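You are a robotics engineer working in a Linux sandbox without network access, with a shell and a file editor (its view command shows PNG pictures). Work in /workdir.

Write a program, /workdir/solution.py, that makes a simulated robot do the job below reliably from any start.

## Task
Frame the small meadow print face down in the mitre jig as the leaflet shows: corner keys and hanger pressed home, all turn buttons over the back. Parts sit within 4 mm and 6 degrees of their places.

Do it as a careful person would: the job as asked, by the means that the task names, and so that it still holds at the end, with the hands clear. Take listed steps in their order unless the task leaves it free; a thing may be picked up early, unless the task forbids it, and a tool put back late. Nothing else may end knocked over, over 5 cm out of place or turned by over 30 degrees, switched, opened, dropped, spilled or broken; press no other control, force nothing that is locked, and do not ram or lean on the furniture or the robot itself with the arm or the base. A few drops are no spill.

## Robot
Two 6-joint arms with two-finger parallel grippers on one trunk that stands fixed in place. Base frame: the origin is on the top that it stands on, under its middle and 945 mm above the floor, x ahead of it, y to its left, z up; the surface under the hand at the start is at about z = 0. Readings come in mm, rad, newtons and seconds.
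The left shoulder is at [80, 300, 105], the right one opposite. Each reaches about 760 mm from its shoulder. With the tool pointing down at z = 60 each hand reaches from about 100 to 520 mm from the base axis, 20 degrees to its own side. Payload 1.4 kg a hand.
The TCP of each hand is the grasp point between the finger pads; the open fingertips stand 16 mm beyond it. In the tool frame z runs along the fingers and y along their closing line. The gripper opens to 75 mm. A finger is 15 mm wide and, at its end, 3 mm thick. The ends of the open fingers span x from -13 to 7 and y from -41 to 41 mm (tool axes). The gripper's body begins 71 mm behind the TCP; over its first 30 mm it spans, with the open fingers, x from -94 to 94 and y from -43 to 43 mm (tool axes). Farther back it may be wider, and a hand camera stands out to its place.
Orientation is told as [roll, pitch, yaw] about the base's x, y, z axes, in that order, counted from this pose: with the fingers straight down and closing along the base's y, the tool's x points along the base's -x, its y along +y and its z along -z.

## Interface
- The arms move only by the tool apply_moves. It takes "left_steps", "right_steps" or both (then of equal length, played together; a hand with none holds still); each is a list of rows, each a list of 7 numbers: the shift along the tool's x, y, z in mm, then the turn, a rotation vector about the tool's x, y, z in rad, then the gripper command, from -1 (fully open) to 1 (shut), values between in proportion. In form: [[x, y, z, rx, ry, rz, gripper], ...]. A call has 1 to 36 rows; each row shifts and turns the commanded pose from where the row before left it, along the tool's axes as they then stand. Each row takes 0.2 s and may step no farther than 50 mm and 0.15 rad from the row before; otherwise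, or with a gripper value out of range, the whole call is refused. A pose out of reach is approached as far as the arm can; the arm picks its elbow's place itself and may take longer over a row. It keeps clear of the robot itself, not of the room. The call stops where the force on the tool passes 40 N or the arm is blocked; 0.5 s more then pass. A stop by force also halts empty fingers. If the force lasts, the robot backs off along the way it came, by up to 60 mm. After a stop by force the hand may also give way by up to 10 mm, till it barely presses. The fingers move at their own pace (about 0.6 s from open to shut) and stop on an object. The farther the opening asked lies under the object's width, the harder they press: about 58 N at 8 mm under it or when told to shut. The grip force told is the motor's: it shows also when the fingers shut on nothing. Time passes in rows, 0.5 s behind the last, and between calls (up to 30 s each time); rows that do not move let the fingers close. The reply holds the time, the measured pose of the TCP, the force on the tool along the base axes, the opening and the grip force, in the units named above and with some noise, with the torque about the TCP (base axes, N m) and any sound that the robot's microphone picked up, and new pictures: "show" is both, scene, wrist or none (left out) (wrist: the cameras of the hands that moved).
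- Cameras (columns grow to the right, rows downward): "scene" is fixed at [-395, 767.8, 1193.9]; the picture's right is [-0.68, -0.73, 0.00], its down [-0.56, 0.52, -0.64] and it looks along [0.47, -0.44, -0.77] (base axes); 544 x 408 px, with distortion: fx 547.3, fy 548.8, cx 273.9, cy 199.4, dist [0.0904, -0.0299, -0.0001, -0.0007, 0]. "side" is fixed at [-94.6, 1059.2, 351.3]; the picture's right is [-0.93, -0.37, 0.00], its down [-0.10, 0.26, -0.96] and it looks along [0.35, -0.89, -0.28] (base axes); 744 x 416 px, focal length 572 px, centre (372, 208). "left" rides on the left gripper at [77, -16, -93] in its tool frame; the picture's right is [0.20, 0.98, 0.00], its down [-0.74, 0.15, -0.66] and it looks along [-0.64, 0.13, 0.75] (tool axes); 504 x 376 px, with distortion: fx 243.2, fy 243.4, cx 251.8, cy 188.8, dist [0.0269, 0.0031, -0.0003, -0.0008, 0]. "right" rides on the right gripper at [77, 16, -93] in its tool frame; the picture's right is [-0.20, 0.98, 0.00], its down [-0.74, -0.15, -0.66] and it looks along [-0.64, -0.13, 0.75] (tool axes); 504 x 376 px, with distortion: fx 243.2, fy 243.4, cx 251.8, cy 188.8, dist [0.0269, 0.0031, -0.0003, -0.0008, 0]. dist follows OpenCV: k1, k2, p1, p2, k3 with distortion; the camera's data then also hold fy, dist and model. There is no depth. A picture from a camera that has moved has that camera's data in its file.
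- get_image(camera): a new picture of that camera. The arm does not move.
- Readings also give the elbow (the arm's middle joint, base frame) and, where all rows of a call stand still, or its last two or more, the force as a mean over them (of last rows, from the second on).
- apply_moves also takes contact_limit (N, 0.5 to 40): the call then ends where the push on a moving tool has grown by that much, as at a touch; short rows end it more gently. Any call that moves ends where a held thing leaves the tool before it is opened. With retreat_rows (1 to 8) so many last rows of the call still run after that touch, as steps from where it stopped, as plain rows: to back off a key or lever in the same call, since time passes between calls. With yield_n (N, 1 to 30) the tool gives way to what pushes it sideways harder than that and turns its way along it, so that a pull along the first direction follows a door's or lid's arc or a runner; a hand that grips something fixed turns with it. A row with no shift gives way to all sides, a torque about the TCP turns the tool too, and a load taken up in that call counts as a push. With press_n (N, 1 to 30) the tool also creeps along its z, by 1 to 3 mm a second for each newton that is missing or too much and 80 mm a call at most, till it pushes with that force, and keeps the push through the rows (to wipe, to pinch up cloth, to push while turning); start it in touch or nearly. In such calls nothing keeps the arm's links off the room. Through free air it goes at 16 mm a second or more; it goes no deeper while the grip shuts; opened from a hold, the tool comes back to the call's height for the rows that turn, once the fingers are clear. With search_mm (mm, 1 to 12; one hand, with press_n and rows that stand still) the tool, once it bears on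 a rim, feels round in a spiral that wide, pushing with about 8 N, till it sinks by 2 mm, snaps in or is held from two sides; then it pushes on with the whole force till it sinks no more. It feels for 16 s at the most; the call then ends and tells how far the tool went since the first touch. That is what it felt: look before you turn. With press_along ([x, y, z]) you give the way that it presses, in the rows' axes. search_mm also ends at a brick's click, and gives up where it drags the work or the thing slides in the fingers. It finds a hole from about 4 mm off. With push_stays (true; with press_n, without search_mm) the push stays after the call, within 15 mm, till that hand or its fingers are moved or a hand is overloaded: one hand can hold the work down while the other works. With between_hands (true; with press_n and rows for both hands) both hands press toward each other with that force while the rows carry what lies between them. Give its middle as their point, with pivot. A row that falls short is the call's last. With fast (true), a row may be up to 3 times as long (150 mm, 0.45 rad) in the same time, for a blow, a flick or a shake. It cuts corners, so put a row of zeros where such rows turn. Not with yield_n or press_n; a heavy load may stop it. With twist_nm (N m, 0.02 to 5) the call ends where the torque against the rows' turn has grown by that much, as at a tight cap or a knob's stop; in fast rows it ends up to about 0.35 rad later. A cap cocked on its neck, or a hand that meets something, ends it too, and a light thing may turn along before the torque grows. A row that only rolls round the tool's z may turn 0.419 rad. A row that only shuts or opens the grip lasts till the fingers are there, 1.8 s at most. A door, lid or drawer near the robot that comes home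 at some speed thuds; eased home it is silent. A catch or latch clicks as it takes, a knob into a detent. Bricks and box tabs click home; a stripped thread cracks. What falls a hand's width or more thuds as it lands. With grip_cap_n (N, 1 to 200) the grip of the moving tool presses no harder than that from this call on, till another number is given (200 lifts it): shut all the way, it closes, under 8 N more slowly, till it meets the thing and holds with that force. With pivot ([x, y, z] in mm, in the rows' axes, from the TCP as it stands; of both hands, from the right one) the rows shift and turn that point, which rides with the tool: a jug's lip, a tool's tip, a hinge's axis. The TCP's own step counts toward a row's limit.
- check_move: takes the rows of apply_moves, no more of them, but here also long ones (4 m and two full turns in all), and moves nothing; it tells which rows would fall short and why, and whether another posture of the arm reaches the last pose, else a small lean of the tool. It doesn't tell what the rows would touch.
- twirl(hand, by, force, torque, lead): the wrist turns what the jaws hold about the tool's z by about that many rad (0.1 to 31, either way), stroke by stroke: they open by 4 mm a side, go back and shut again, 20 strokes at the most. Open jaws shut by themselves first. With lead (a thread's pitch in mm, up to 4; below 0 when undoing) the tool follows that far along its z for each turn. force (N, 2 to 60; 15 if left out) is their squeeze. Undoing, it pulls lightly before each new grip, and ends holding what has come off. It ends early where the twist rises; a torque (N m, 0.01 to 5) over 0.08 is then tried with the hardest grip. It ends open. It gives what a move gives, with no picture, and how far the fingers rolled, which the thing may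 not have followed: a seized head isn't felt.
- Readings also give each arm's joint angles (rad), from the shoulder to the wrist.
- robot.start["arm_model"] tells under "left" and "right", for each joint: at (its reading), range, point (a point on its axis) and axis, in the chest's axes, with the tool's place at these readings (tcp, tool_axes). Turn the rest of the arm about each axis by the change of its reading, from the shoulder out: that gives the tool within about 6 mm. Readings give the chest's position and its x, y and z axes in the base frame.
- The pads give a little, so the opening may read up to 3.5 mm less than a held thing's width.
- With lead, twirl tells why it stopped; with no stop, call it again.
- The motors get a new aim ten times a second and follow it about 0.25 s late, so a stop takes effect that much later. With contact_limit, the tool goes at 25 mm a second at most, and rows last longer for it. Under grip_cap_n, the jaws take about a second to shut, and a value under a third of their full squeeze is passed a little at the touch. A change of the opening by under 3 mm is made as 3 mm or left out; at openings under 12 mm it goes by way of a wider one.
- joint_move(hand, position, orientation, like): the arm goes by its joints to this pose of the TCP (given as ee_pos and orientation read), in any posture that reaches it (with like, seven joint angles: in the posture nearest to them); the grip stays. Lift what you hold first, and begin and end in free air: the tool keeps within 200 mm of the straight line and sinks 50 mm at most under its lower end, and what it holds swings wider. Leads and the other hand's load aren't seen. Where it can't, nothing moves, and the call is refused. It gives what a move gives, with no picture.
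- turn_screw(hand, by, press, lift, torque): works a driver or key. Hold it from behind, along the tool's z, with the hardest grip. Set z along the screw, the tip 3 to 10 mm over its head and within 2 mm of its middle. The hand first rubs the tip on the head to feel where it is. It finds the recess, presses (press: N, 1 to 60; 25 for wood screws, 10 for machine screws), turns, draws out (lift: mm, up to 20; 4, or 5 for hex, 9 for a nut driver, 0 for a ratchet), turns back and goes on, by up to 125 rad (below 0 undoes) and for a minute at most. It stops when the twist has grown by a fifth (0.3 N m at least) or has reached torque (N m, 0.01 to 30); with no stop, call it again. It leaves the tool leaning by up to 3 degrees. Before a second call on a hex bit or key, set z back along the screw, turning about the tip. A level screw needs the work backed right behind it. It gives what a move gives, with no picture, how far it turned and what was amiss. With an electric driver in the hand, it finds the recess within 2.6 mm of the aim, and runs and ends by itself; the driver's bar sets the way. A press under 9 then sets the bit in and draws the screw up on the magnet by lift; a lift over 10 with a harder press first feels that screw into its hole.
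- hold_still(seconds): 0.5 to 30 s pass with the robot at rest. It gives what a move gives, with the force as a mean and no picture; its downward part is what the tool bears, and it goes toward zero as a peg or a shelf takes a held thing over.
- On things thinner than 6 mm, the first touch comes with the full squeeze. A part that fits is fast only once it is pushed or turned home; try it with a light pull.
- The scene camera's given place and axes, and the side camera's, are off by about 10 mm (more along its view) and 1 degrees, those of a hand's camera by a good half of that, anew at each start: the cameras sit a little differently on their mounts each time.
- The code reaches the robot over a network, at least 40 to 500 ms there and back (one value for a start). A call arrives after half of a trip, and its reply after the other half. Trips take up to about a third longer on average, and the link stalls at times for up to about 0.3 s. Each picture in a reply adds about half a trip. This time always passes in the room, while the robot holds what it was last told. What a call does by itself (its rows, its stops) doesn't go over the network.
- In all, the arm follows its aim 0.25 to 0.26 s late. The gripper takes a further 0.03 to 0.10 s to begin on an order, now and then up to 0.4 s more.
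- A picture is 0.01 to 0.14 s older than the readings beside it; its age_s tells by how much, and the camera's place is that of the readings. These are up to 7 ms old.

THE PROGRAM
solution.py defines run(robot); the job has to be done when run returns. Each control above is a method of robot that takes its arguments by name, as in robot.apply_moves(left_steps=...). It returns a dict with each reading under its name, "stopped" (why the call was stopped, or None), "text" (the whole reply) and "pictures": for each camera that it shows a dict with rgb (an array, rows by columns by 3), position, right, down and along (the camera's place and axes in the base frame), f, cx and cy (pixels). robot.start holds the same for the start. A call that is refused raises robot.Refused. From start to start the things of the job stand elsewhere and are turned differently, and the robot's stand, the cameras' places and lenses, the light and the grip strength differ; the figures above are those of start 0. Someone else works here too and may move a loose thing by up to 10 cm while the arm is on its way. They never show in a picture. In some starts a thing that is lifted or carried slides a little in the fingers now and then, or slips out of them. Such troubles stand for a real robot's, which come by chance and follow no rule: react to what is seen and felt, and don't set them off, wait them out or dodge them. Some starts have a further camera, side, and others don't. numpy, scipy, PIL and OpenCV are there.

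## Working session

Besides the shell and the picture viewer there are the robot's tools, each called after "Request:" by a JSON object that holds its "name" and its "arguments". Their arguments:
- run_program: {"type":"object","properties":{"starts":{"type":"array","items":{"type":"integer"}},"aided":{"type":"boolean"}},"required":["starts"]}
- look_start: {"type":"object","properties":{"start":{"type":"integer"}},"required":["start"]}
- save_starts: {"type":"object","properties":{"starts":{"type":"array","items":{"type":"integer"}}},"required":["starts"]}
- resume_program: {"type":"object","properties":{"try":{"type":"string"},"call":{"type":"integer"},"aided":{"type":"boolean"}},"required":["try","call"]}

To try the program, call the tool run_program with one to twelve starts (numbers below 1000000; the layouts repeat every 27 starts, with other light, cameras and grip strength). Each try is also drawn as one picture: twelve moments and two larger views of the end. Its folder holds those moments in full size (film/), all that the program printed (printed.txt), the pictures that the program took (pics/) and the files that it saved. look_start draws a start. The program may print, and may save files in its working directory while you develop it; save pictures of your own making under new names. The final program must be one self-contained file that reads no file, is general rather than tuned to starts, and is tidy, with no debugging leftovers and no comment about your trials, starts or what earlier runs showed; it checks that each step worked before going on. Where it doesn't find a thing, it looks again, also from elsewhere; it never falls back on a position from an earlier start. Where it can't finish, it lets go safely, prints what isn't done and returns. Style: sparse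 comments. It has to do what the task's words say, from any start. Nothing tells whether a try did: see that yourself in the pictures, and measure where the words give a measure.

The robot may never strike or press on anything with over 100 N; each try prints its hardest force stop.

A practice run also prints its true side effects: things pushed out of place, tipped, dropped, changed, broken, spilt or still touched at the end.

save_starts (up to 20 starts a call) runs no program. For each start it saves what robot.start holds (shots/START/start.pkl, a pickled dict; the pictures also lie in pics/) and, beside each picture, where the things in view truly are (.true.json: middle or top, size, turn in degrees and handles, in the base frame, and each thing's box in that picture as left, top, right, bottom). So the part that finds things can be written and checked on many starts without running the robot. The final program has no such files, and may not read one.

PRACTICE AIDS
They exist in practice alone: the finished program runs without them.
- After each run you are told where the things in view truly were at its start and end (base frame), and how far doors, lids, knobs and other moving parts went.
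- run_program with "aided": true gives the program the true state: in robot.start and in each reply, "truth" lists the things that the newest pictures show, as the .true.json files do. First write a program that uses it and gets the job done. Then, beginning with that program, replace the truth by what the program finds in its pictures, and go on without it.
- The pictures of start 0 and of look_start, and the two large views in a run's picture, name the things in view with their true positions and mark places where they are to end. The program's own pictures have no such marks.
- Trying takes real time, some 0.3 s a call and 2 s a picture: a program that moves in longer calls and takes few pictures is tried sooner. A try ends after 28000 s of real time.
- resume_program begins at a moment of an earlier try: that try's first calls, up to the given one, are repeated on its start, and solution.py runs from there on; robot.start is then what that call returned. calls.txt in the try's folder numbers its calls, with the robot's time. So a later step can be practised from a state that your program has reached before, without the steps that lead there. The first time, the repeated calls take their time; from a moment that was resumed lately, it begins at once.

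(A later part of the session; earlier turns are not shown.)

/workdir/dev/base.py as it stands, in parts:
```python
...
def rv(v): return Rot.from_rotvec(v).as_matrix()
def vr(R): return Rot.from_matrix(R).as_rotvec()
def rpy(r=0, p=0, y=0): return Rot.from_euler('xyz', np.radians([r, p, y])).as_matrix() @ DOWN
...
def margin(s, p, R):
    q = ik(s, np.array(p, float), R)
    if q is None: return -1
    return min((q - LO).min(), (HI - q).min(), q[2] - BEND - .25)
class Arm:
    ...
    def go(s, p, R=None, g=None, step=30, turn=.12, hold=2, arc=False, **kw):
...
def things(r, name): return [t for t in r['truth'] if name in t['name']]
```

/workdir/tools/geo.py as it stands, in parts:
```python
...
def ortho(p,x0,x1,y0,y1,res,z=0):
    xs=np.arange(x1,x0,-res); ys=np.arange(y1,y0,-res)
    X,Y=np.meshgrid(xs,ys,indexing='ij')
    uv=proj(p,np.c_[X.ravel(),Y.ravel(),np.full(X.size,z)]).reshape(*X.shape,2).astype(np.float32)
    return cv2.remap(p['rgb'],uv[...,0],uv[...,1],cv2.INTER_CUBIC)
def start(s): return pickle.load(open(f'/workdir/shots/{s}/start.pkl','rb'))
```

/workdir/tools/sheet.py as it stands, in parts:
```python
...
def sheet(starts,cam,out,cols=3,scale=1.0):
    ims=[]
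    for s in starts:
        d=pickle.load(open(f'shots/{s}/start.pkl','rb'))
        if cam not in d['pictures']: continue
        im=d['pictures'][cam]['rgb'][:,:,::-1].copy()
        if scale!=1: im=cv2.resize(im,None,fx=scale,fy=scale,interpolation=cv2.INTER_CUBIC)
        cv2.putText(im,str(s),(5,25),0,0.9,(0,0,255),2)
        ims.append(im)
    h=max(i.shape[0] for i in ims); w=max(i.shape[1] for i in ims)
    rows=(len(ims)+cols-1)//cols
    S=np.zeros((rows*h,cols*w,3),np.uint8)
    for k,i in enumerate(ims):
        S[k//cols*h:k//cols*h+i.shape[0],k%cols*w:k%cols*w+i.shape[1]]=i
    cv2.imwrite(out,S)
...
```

Request:
{"name": "run_program", "arguments": {"starts": [4], "aided": true}}

```text
start 4: the program ran to its end; ended at 83 s after 32 calls; force stops 0; side effects: none; picture: runs/005_start4/film.png
truly, at the start (base frame, mm): long walnut moulding middle [283.0, 107.0, 11.0], turned -167.0 degrees; short walnut moulding middle [359.0, 297.0, 11.0], turned 0.0 degrees; long walnut moulding middle [323.0, 399.0, 11.0], turned -27.0 degrees; short walnut moulding middle [333.0, 209.0, 11.0], turned -161.0 degrees; acrylic glazing middle [440.0, -385.0, 70.0], turned 0.0 degrees; window mount middle [440.0, -457.0, 70.0], turned 0.0 degrees; small meadow print middle [440.0, -349.0, 70.0], turned 0.0 degrees; foam filler sheet middle [440.0, -422.0, 70.0], turned 0.0 degrees; hardboard back middle [440.0, -497.0, 70.0], turned 0.0 degrees; dovetail key middle [309.0, -443.0, 8.0], turned 95.0 degrees; dovetail key middle [283.0, -283.0, 8.0], turned 89.0 degrees; dovetail key middle [174.0, -334.0, 8.0], turned 98.0 degrees; dovetail key middle [297.0, -593.0, 8.0], turned -50.0 degrees; press-on hanger middle [124.0, -475.0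, 5.0], turned 156.0 degrees; third turn button middle [369.0, 299.0, 26.0], turned to 0.0 degrees (shut 0.0, open 110.0); fifth turn button middle [368.0, 378.0, 26.0], turned to 0.0 degrees (shut 0.0, open 110.0)
truly, at the end (base frame, mm): long walnut moulding middle [283.0, 107.0, 11.0], turned -167.0 degrees; short walnut moulding middle [359.0, 297.0, 11.0], turned 0.0 degrees; long walnut moulding middle [323.0, 399.0, 11.0], turned -27.0 degrees; short walnut moulding middle [333.0, 209.0, 11.0], turned -161.0 degrees; acrylic glazing middle [484.0, -354.0, 70.0], turned -10.0 degrees; window mount middle [471.0, -424.0, 70.0], turned -10.0 degrees; small meadow print middle [476.0, -317.0, 70.0], turned -10.0 degrees; foam filler sheet middle [477.0, -391.0, 70.0], turned -10.0 degrees; hardboard back middle [465.0, -463.0, 70.0], turned -10.0 degrees; dovetail key middle [309.0, -443.0, 8.0], turned 95.0 degrees; dovetail key middle [283.0, -283.0, 8.0], turned 89.0 degrees; dovetail key middle [174.0, -334.0, 8.0], turned 98.0 degrees; dovetail key middle [297.0, -593.0, 8.0], turned -50.0 degrees; press-on hanger middle [124.0, -475.0, 5.0], turned 156.0 degrees; third turn button middle [369.0, 299.0, 26.0], turned to 0.0 degrees (shut 0.0, open 110.0); sixth turn button middle [324.0, 204.0, 26.0], turned to 0.0 degrees (shut 0.0, open 110.0)
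truly, parts that move: third turn button turns from 0 (shut) to 110 (open) degrees: 0 at the start, 0 to 0 on the way, 0 at the end; fifth turn button turns from 0 (shut) to 110 (open) degrees: 0 at the start, 0 to 0 on the way, 0 at the end; sixth turn button turns from 0 (shut) to 110 (open) degrees: 0 at the start, 0 to 0 on the way, 0 at the end
7 -0.  ] F [ 3.  -3.   1.6] open 75.2 None ["right hand out of reach, approached as far as the arm canrow 6 (row 6: the arm would meet the robot's body; short by 14.0 mm and 0.0 rad)"]
15 t 41.5 right cmd [ 120.52 -491.25   48.58] err [ 70.78 139.65  18.32] rot [ 0.63  0.17 88.79] F [ 3.7 -0.1  1.2] open 75.2 None ["right hand out of reach, approached as far as the arm canrow 1 (row 1: the arm would meet the robot's body; short by 8.0 mm and 0.07 rad)"]
16 t 44.4 right cmd [ 136.83 -500.84   60.27] err [ 0.17  0.04 -2.07] rot [-0.92 -1.4  -0.48] F [-1.2  3.4 -0.5] open 75.2 None []
17 t 47.1 right cmd [ 115.08 -500.44   59.5 ] err [ 0.72  0.84 -0.6 ] rot [ 0.17 -0.97  0.05] F [ 0.9 -3.   0.7] open 75.2 None []
18 t 51.0 right cmd [ 230. -400.  140.] err [-1.3 -2.3 -2.2] rot [-0.7  -0.68 -1.32] F [-2.5  1.4 -3. ] open 75.2 None []
19 t 53.2 right cmd [ 316.5  -284.81   68.55] err [ 17.2  -12.59  18.95] rot [-2.62 -8.94 -2.43] F [-10.8  -3.4  13.3] open 75.2 None []
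20 t 55.8 right cmd [ 303.91 -290.81   61.2 ] err [ 0.39 -4.09 -0.9 ] rot [-0.54  0.18 -1.28] F [ 3.5  0.8 -0.1] open 75.2 None []
21 t 58.1 right cmd [ 300. -200.  130.] err [ 1.2 -3.5 -1.1] rot [-0.41 -1.15 -1.3 ] F [-3.3 -1.3 -2.4] open 75.2 None []
22 t 60.1 right cmd [266.57 -77.91 144.63] err [ 3.93 -2.19 -1.73] rot [ 0.16 -1.09 -0.5 ] F [-2.1 -3.2 -1.1] open 75.2 None []
23 t 63.0 right cmd [285.13 -94.25 144.63] err [ 3.87 -1.65 -3.33] rot [-0.8  -0.16 -1.3 ] F [3.3 2.9 1.7] open 75.2 None []
24 t 65.9 right cmd [ 211.89 -186.19   62.68] err [ 2.31 -2.21 -1.88] rot [-0.85  0.1   0.03] F [2.4 2.  1.4] open 75.2 None []
25 t 69.0 right cmd [ 206.63 -180.99   77.23] err [ 5.47  0.79 -0.43] rot [-0.64 -0.91 -1.  ] F [1.7 2.3 2.2] open 75.2 None []
26 t 71.3 right cmd [ 382.64 -177.8    62.68] err [ 1.56 -0.3   0.22] rot [ 0.79 -1.09 -0.8 ] F [-3.3 -0.3 -0.8] open 75.2 None []
27 t 75.2 right cmd [ 330. -200.  110.] err [ 0.5 -0.6 -1.9] rot [-0.27  0.46  0.02] F [3.4 1.9 1.6] open 75.2 None []
28 t 77.0 right cmd [ 422.27 -217.49   85.15] err [-3.97 -4.61  0.15] rot [-0.57 -0.21 -1.07] F [-4.1  0.6 -1.3] open 75.2 None []
29 t 78.7 right cmd [ 422.33 -128.21   85.15] err [ 1.67 -2.99  0.75] rot [ 0.15 -0.88 -0.49] F [-2.6 -2.1 -1.8] open 75.2 None []
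30 t 80.4 right cmd [423.39 -48.84  85.15] err [ 4.21 -4.26  1.65] rot [ 0.3  -1.15 -1.14] F [-3.  -2.5 -2. ] open 75.2 None []
31 t 83.1 right cmd [ 330. -250.  130.] err [ 5.3 -1.1 -0.4] rot [-0.76 -0.68 -1.08] F [3.5 1.7 0.6] open 75.2 None []
```

```bash
cd /workdir; cat > tools/show.py <<'E'
import pickle,cv2,numpy as np,sys
def grid(ims,cols,out):
    h=max(i.shape[0] for i in ims); w=max(i.shape[1] for i in ims)
    rows=(len(ims)+cols-1)//cols
    S=np.zeros((rows*h,cols*w,3),np.uint8)
    for k,i in enumerate(ims): S[k//cols*h:k//cols*h+i.shape[0],k%cols*w:k%cols*w+i.shape[1]]=i
    cv2.imwrite(out,S)
def show(run,idx,crop=None,scale=1.,cols=3,out='/workdir/tmp/a.png',gamma=1.):
    L=pickle.load(open(f'/workdir/runs/{run}/log.pkl','rb')); ims=[]
    for i in idx:
        for c,p in L[i].get('pictures',{}).items():
            im=p['rgb'][:,:,::-1]
            if crop: im=im[crop[1]:crop[3],crop[0]:crop[2]]
            im=(255*(im/255.)**gamma).astype(np.uint8)
            im=cv2.resize(im[::-1,::-1],None,fx=scale,fy=scale,interpolation=cv2.INTER_CUBIC)
            cv2.putText(im,str(i),(5,20),0,.7,(0,0,255),2); ims.append(im)
    grid(ims,cols,out)
E
python3 -c "
import sys; sys.path.insert(0,'tools')
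from show import *
show('005_start4',[1,2,3,4,5,6,7,8,9,11,12],crop=(110,0,420,230),scale=2,gamma=.7)
show('005_start4',range(16,31),crop=(70,0,450,260),scale=1.6,out='/workdir/tmp/b.png')"; head -16 runs/005_start4/printed.txt | cut -c1-330
```

```text
<class 'list'> [{'name': 'long walnut moulding', 'centre': [283.0, 107.0, 11.0], 'size': [229.0, 30.0, 22.0], 'yaw': -167.0, 'tilt': 0, 'foot_top_z': [0.0, 22.0]}, {'name': 'short walnut moulding', 'centre': [359.0, 297.0, 11.0], 'size': [178.0, 30.0, 22.0], 'yaw': 0.0, 'tilt': 0, 'foot_top_z': [0.0, 22.0]}, {'nam
0 t 1.4 left cmd [398. 295. 150.] err [-0.8 -0.2 -1.9] rot [-0.4   0.89 -0.12] F [3.1 0.9 2.1] open 75.2 None []
1 t 3.2 left cmd [445.25 300.48  63.58] err [-0.05 -1.68  2.82] rot [-0.4  -0.8   0.28] F [-5.6 -1.  -0.9] open 75.2 None []
2 t 5.0 left cmd [375.25 300.48  65.58] err [-1.25 -2.28 -1.58] rot [-0.4   0.97  0.35] F [ 4.8 -1.2  2. ] open 75.2 None []
3 t 6.7 left cmd [305.25 300.48  63.58] err [-0.35 -1.98 -1.68] rot [-0.4   0.8   0.29] F [ 5.  -0.3 -0.5] open 75.2 None []
4 t 9.9 left cmd [361.29 313.46  65.58] err [-1.19 -1.96  0.42] rot [-0.03 -0.42 -0.67] F [-2.7 -2.   0. ] open 75.2 None []
5 t 15.3 left cmd [367.83 282.92  65.58] err [-0.13  0.18 -2.48] rot [-0.07  1.01  0.79] F [ 3.9 -0.2  0.2] open 75.2 None []
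6 t 17.0 left cmd [437.83 282.92  65.58] err [-0.03 -2.72  1.02] rot [-0.35 -0.55 -0.01] F [-5.3  1.3 -2.8] open 75.2 None []
7 t 22.3 left cmd [291.29 313.46  65.58] err [-0.69 -1.46 -0.38] rot [-0.2   0.93 -0.68] F [2.7 0.5 1.3] open 75.2 None []
8 t 24.2 left cmd [352.12 295.78  90.23] err [-4.12 -0.48 -1.83] rot [-0.5   0.35 -0.31] F [-3.1  0.3 -2.4] open 75.2 None []
9 t 29.5 left cmd [363.49 302.36  90.23] err [-0.39 -0.56 -0.33] rot [ 0.29 -0.39  0.2 ] F [-3.1 -1.  -2.5] open 75.2 None []
10 t 32.8 left cmd [300. 250. 150.] err [-0.3 -0.8 -0.9] rot [-0.52 -0.57 -0.12] F [-2.   1.6 -3. ] open 75.2 None []
11 t 34.9 left cmd [278.45 304.22  75.91] err [ 0.45 -0.02  1.09] rot [0.15 0.49 0.26] F [ 3.  -1.2  1.8] open 75.2 None []
UNREACHABLE [307.86 297.14  87.48] [-0.01  0.48  1.54  1.56 -0.   -0.01]
12 t 37.0 left cmd [300. 300. 150.] err [-1.2 -0.5 -0.8] rot [-0.69 -0.51 -0.17] F [-4.1  0.6 -2.4] open 75.2 None []
13 t 38.8 right cmd [ 230. -480.  140.] err [-0.9 -1.5 -1. ] rot [-0.4  -0.29 -0.  ] F [-2.6  1.5 -2.1] open 75.2 None []
```

View /workdir/tmp/a.png

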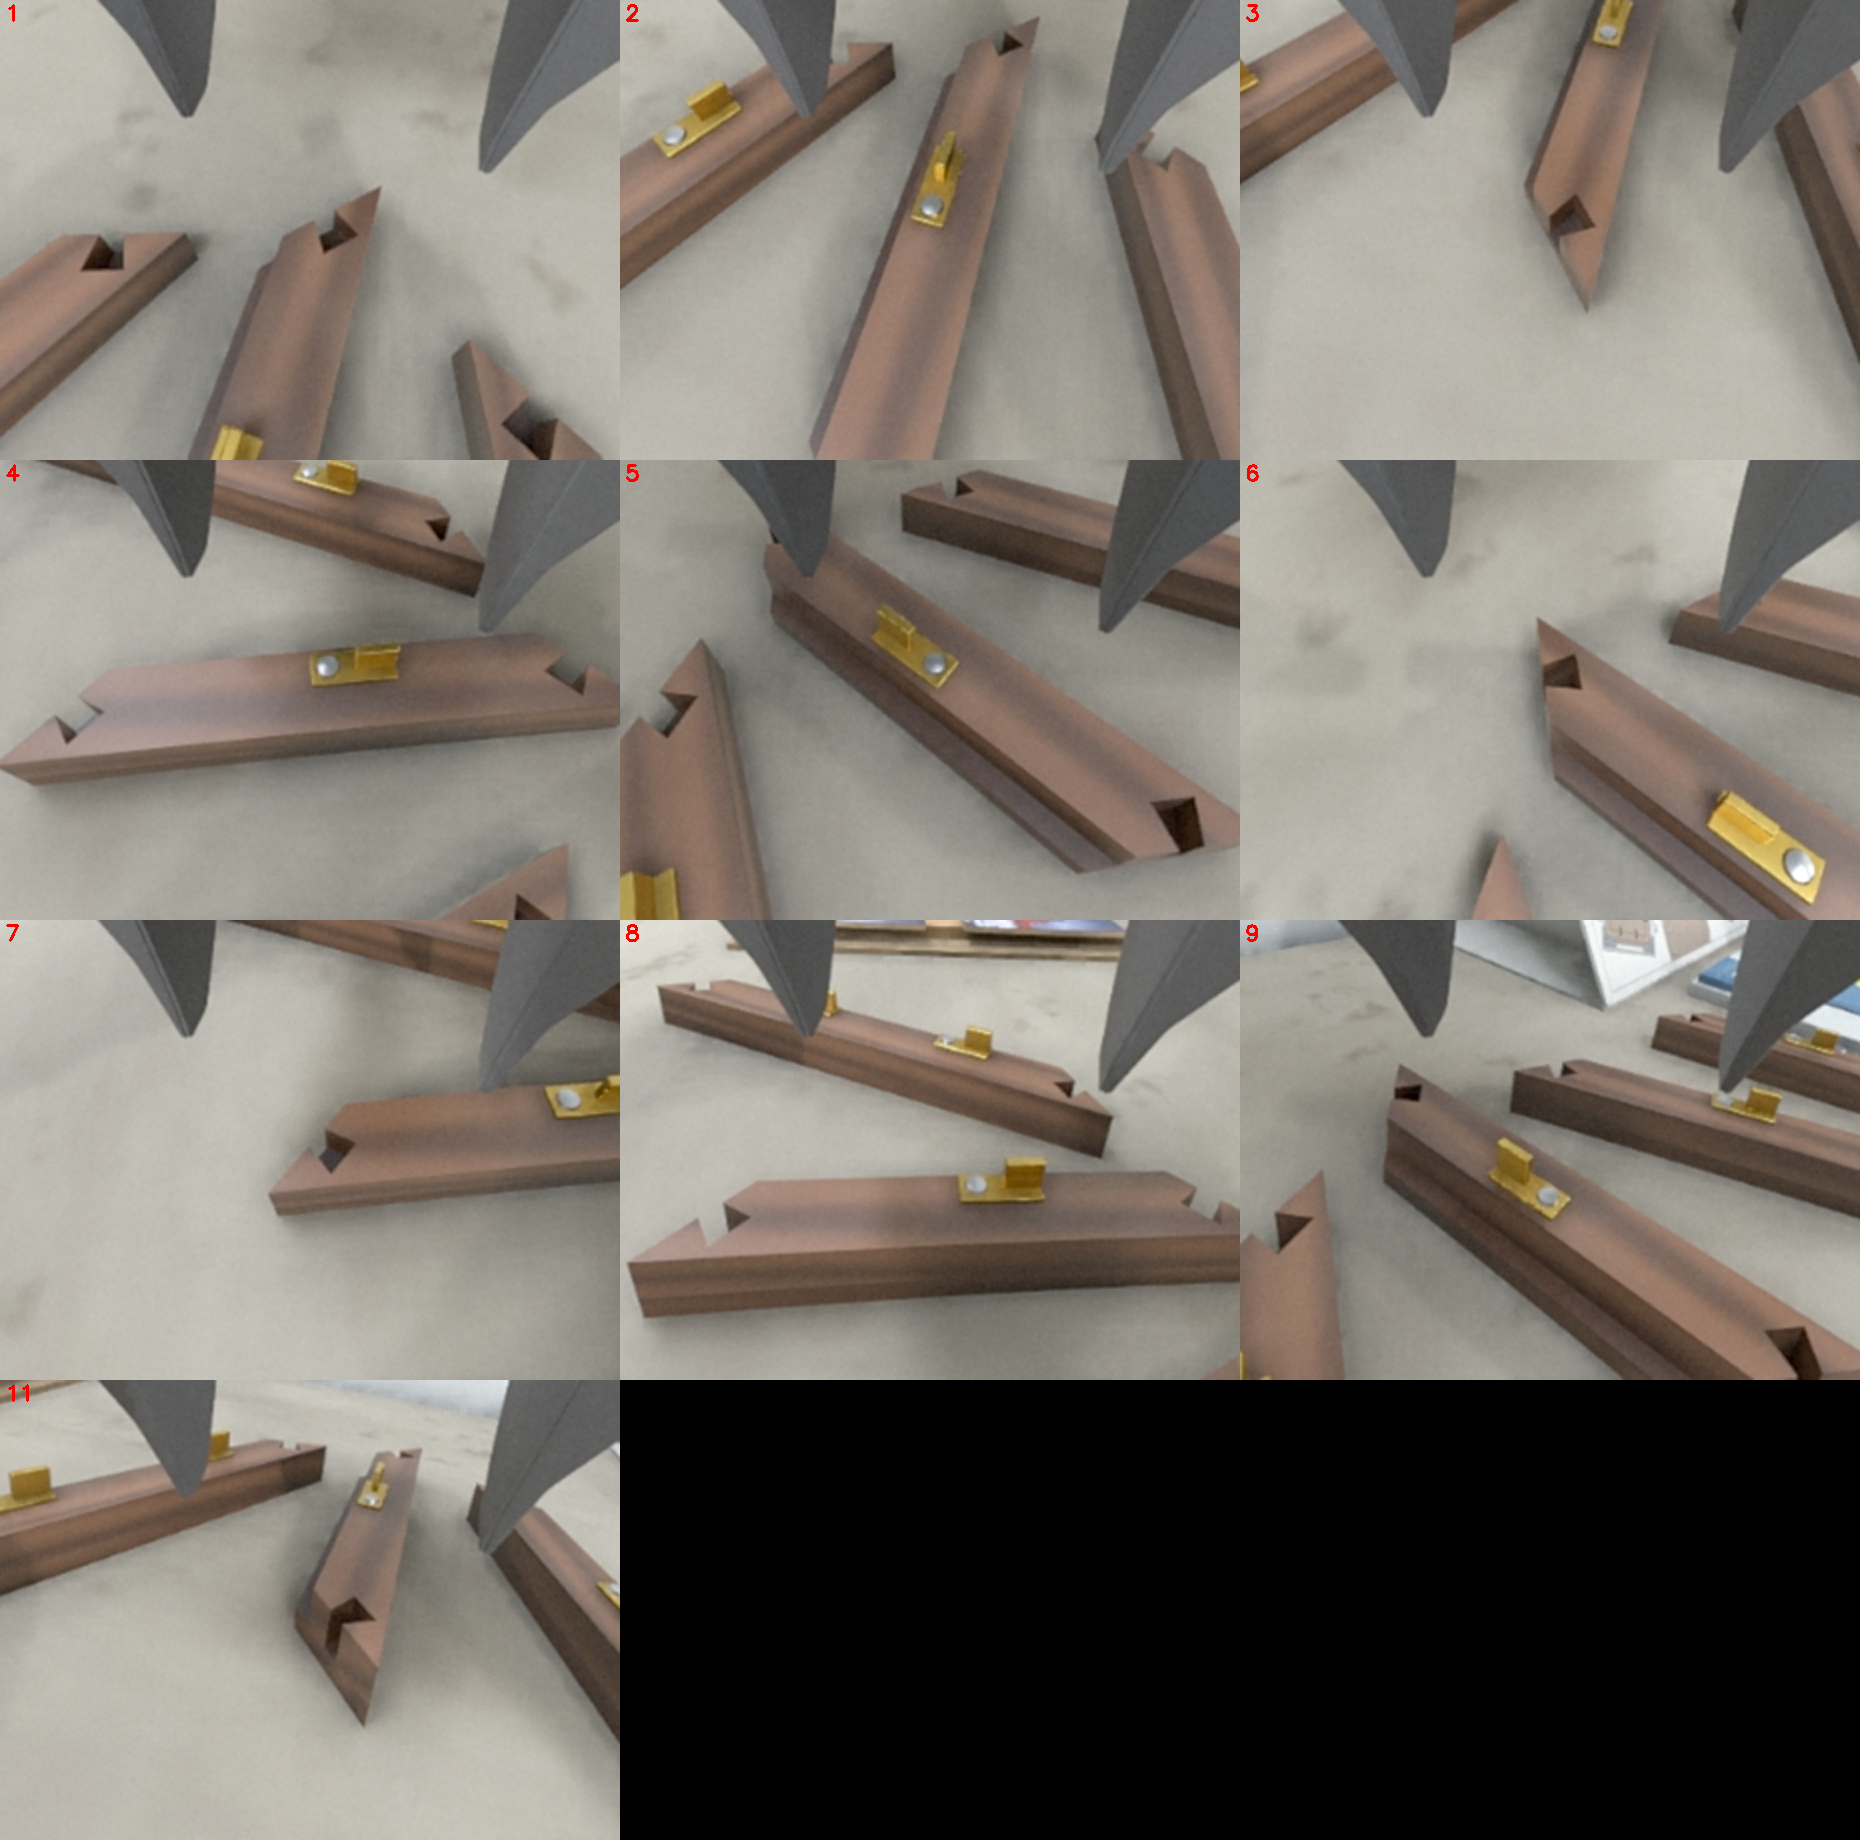

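View /workdir/tmp/b.png

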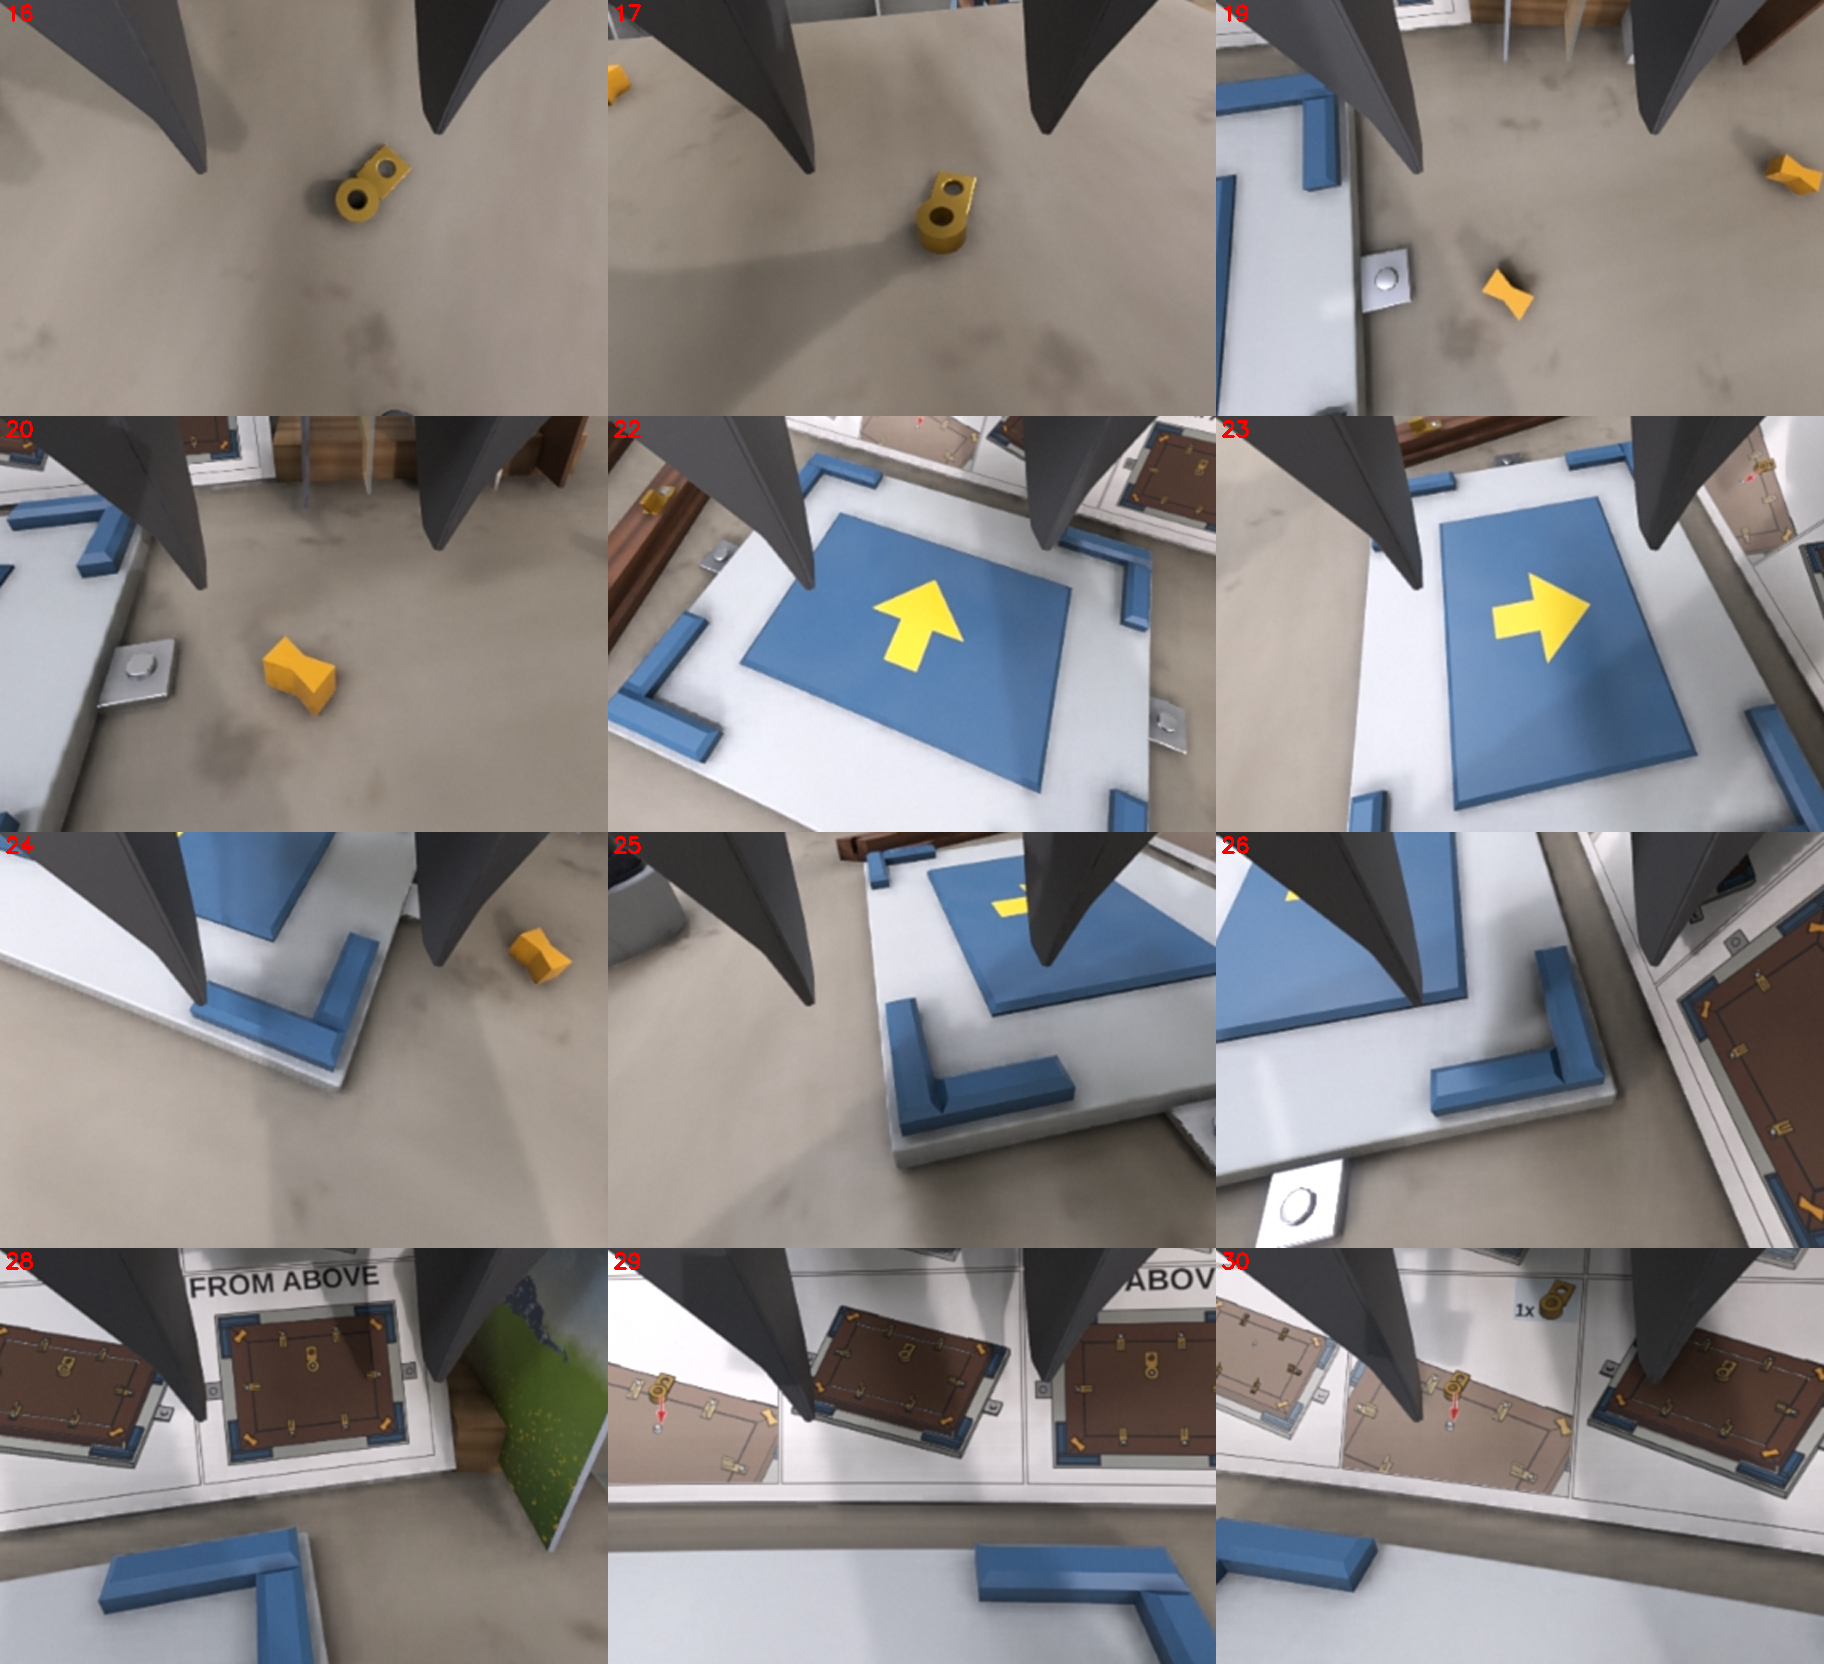

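```bash
cd /workdir; cat > dev/e3.py <<'E'
def run(robot):
    log=[]; L=Arm(robot,'left',log); R=Arm(robot,'right',log)
    rng=np.random.default_rng(1)
    tr=robot.start['truth']
    J=np.array([297,-70,15.]) if things(robot.start,'meadow')[0]['centre'][1]<-300 else np.array([292,140,15.])
    for A in (R,L):
        A.go(A.p+[0,0,20],rpy(0,-10,0))
        A.go([230,A.s*330,200],rpy(0,-20,0),arc=True)
        n=0
        while n<30:
            az=np.degrees(np.arctan2(J[1]-300*A.s,J[0]-60))
            Rt=rv([0,0,np.radians(az)])@rpy(rng.uniform(-30,30),rng.uniform(-35,12),0)@rv([0,0,rng.uniform(-1.7,1.7)])
            d=Rt@np.array([-.644+.738*.3,A.s*(.133-.153*.3),.753+.657*.3]); d/=np.linalg.norm(d)
            p=J+[*rng.uniform(-30,30,2),0]-d*rng.uniform(170,300)-Rt@[77,-16*A.s,-93]
            if p[2]<75 or margin(A.s,p,Rt)<.08 or -d[2]<.65: continue
            pts=p+np.array([[0,0,16],[-110,45,-80],[-110,-45,-80],[-120,0,-170],[100,0,-100],[-44,0,-240],[-44,60,-160],[-44,-60,-160]])@Rt.T
            if ((J[0]+135-pts[:,0])*.866+pts[:,2]*.5).min()<35 or pts[:,2].min()<55: continue
            if ((pts[:,1]<J[1]-200)&(pts[:,0]>300)&(pts[:,2]<180)).any(): continue
            if n and np.linalg.norm(vr(A.cR.T@Rt))>1.5: continue
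            A.go(p,Rt,arc=True,show='wrist',step=40,turn=.14); n+=1
        A.go([230,A.s*330,200],rpy(0,-20,0),arc=True)
    log.append(robot.start)
    log.append({'pictures':{'scene':robot.get_image(camera='scene')}})
    print(log[-1]['pictures']['scene'].keys())
    pickle.dump(log,open('log.pkl','wb'))
E
cat dev/base.py dev/e3.py > solution.py; python3 - <<'E'
import sys; sys.path.insert(0,'/workdir/tools')
from geo import *; from show import grid
L=pickle.load(open('/workdir/runs/005_start4/log.pkl','rb'))
ims=[ortho(L[i]['pictures']['right'],160,440,-240,100,.5,15)[:,:,::-1] for i in (22,23)]
grid(ims,2,'/workdir/tmp/a.png')
E
```

```text
(no output)
```

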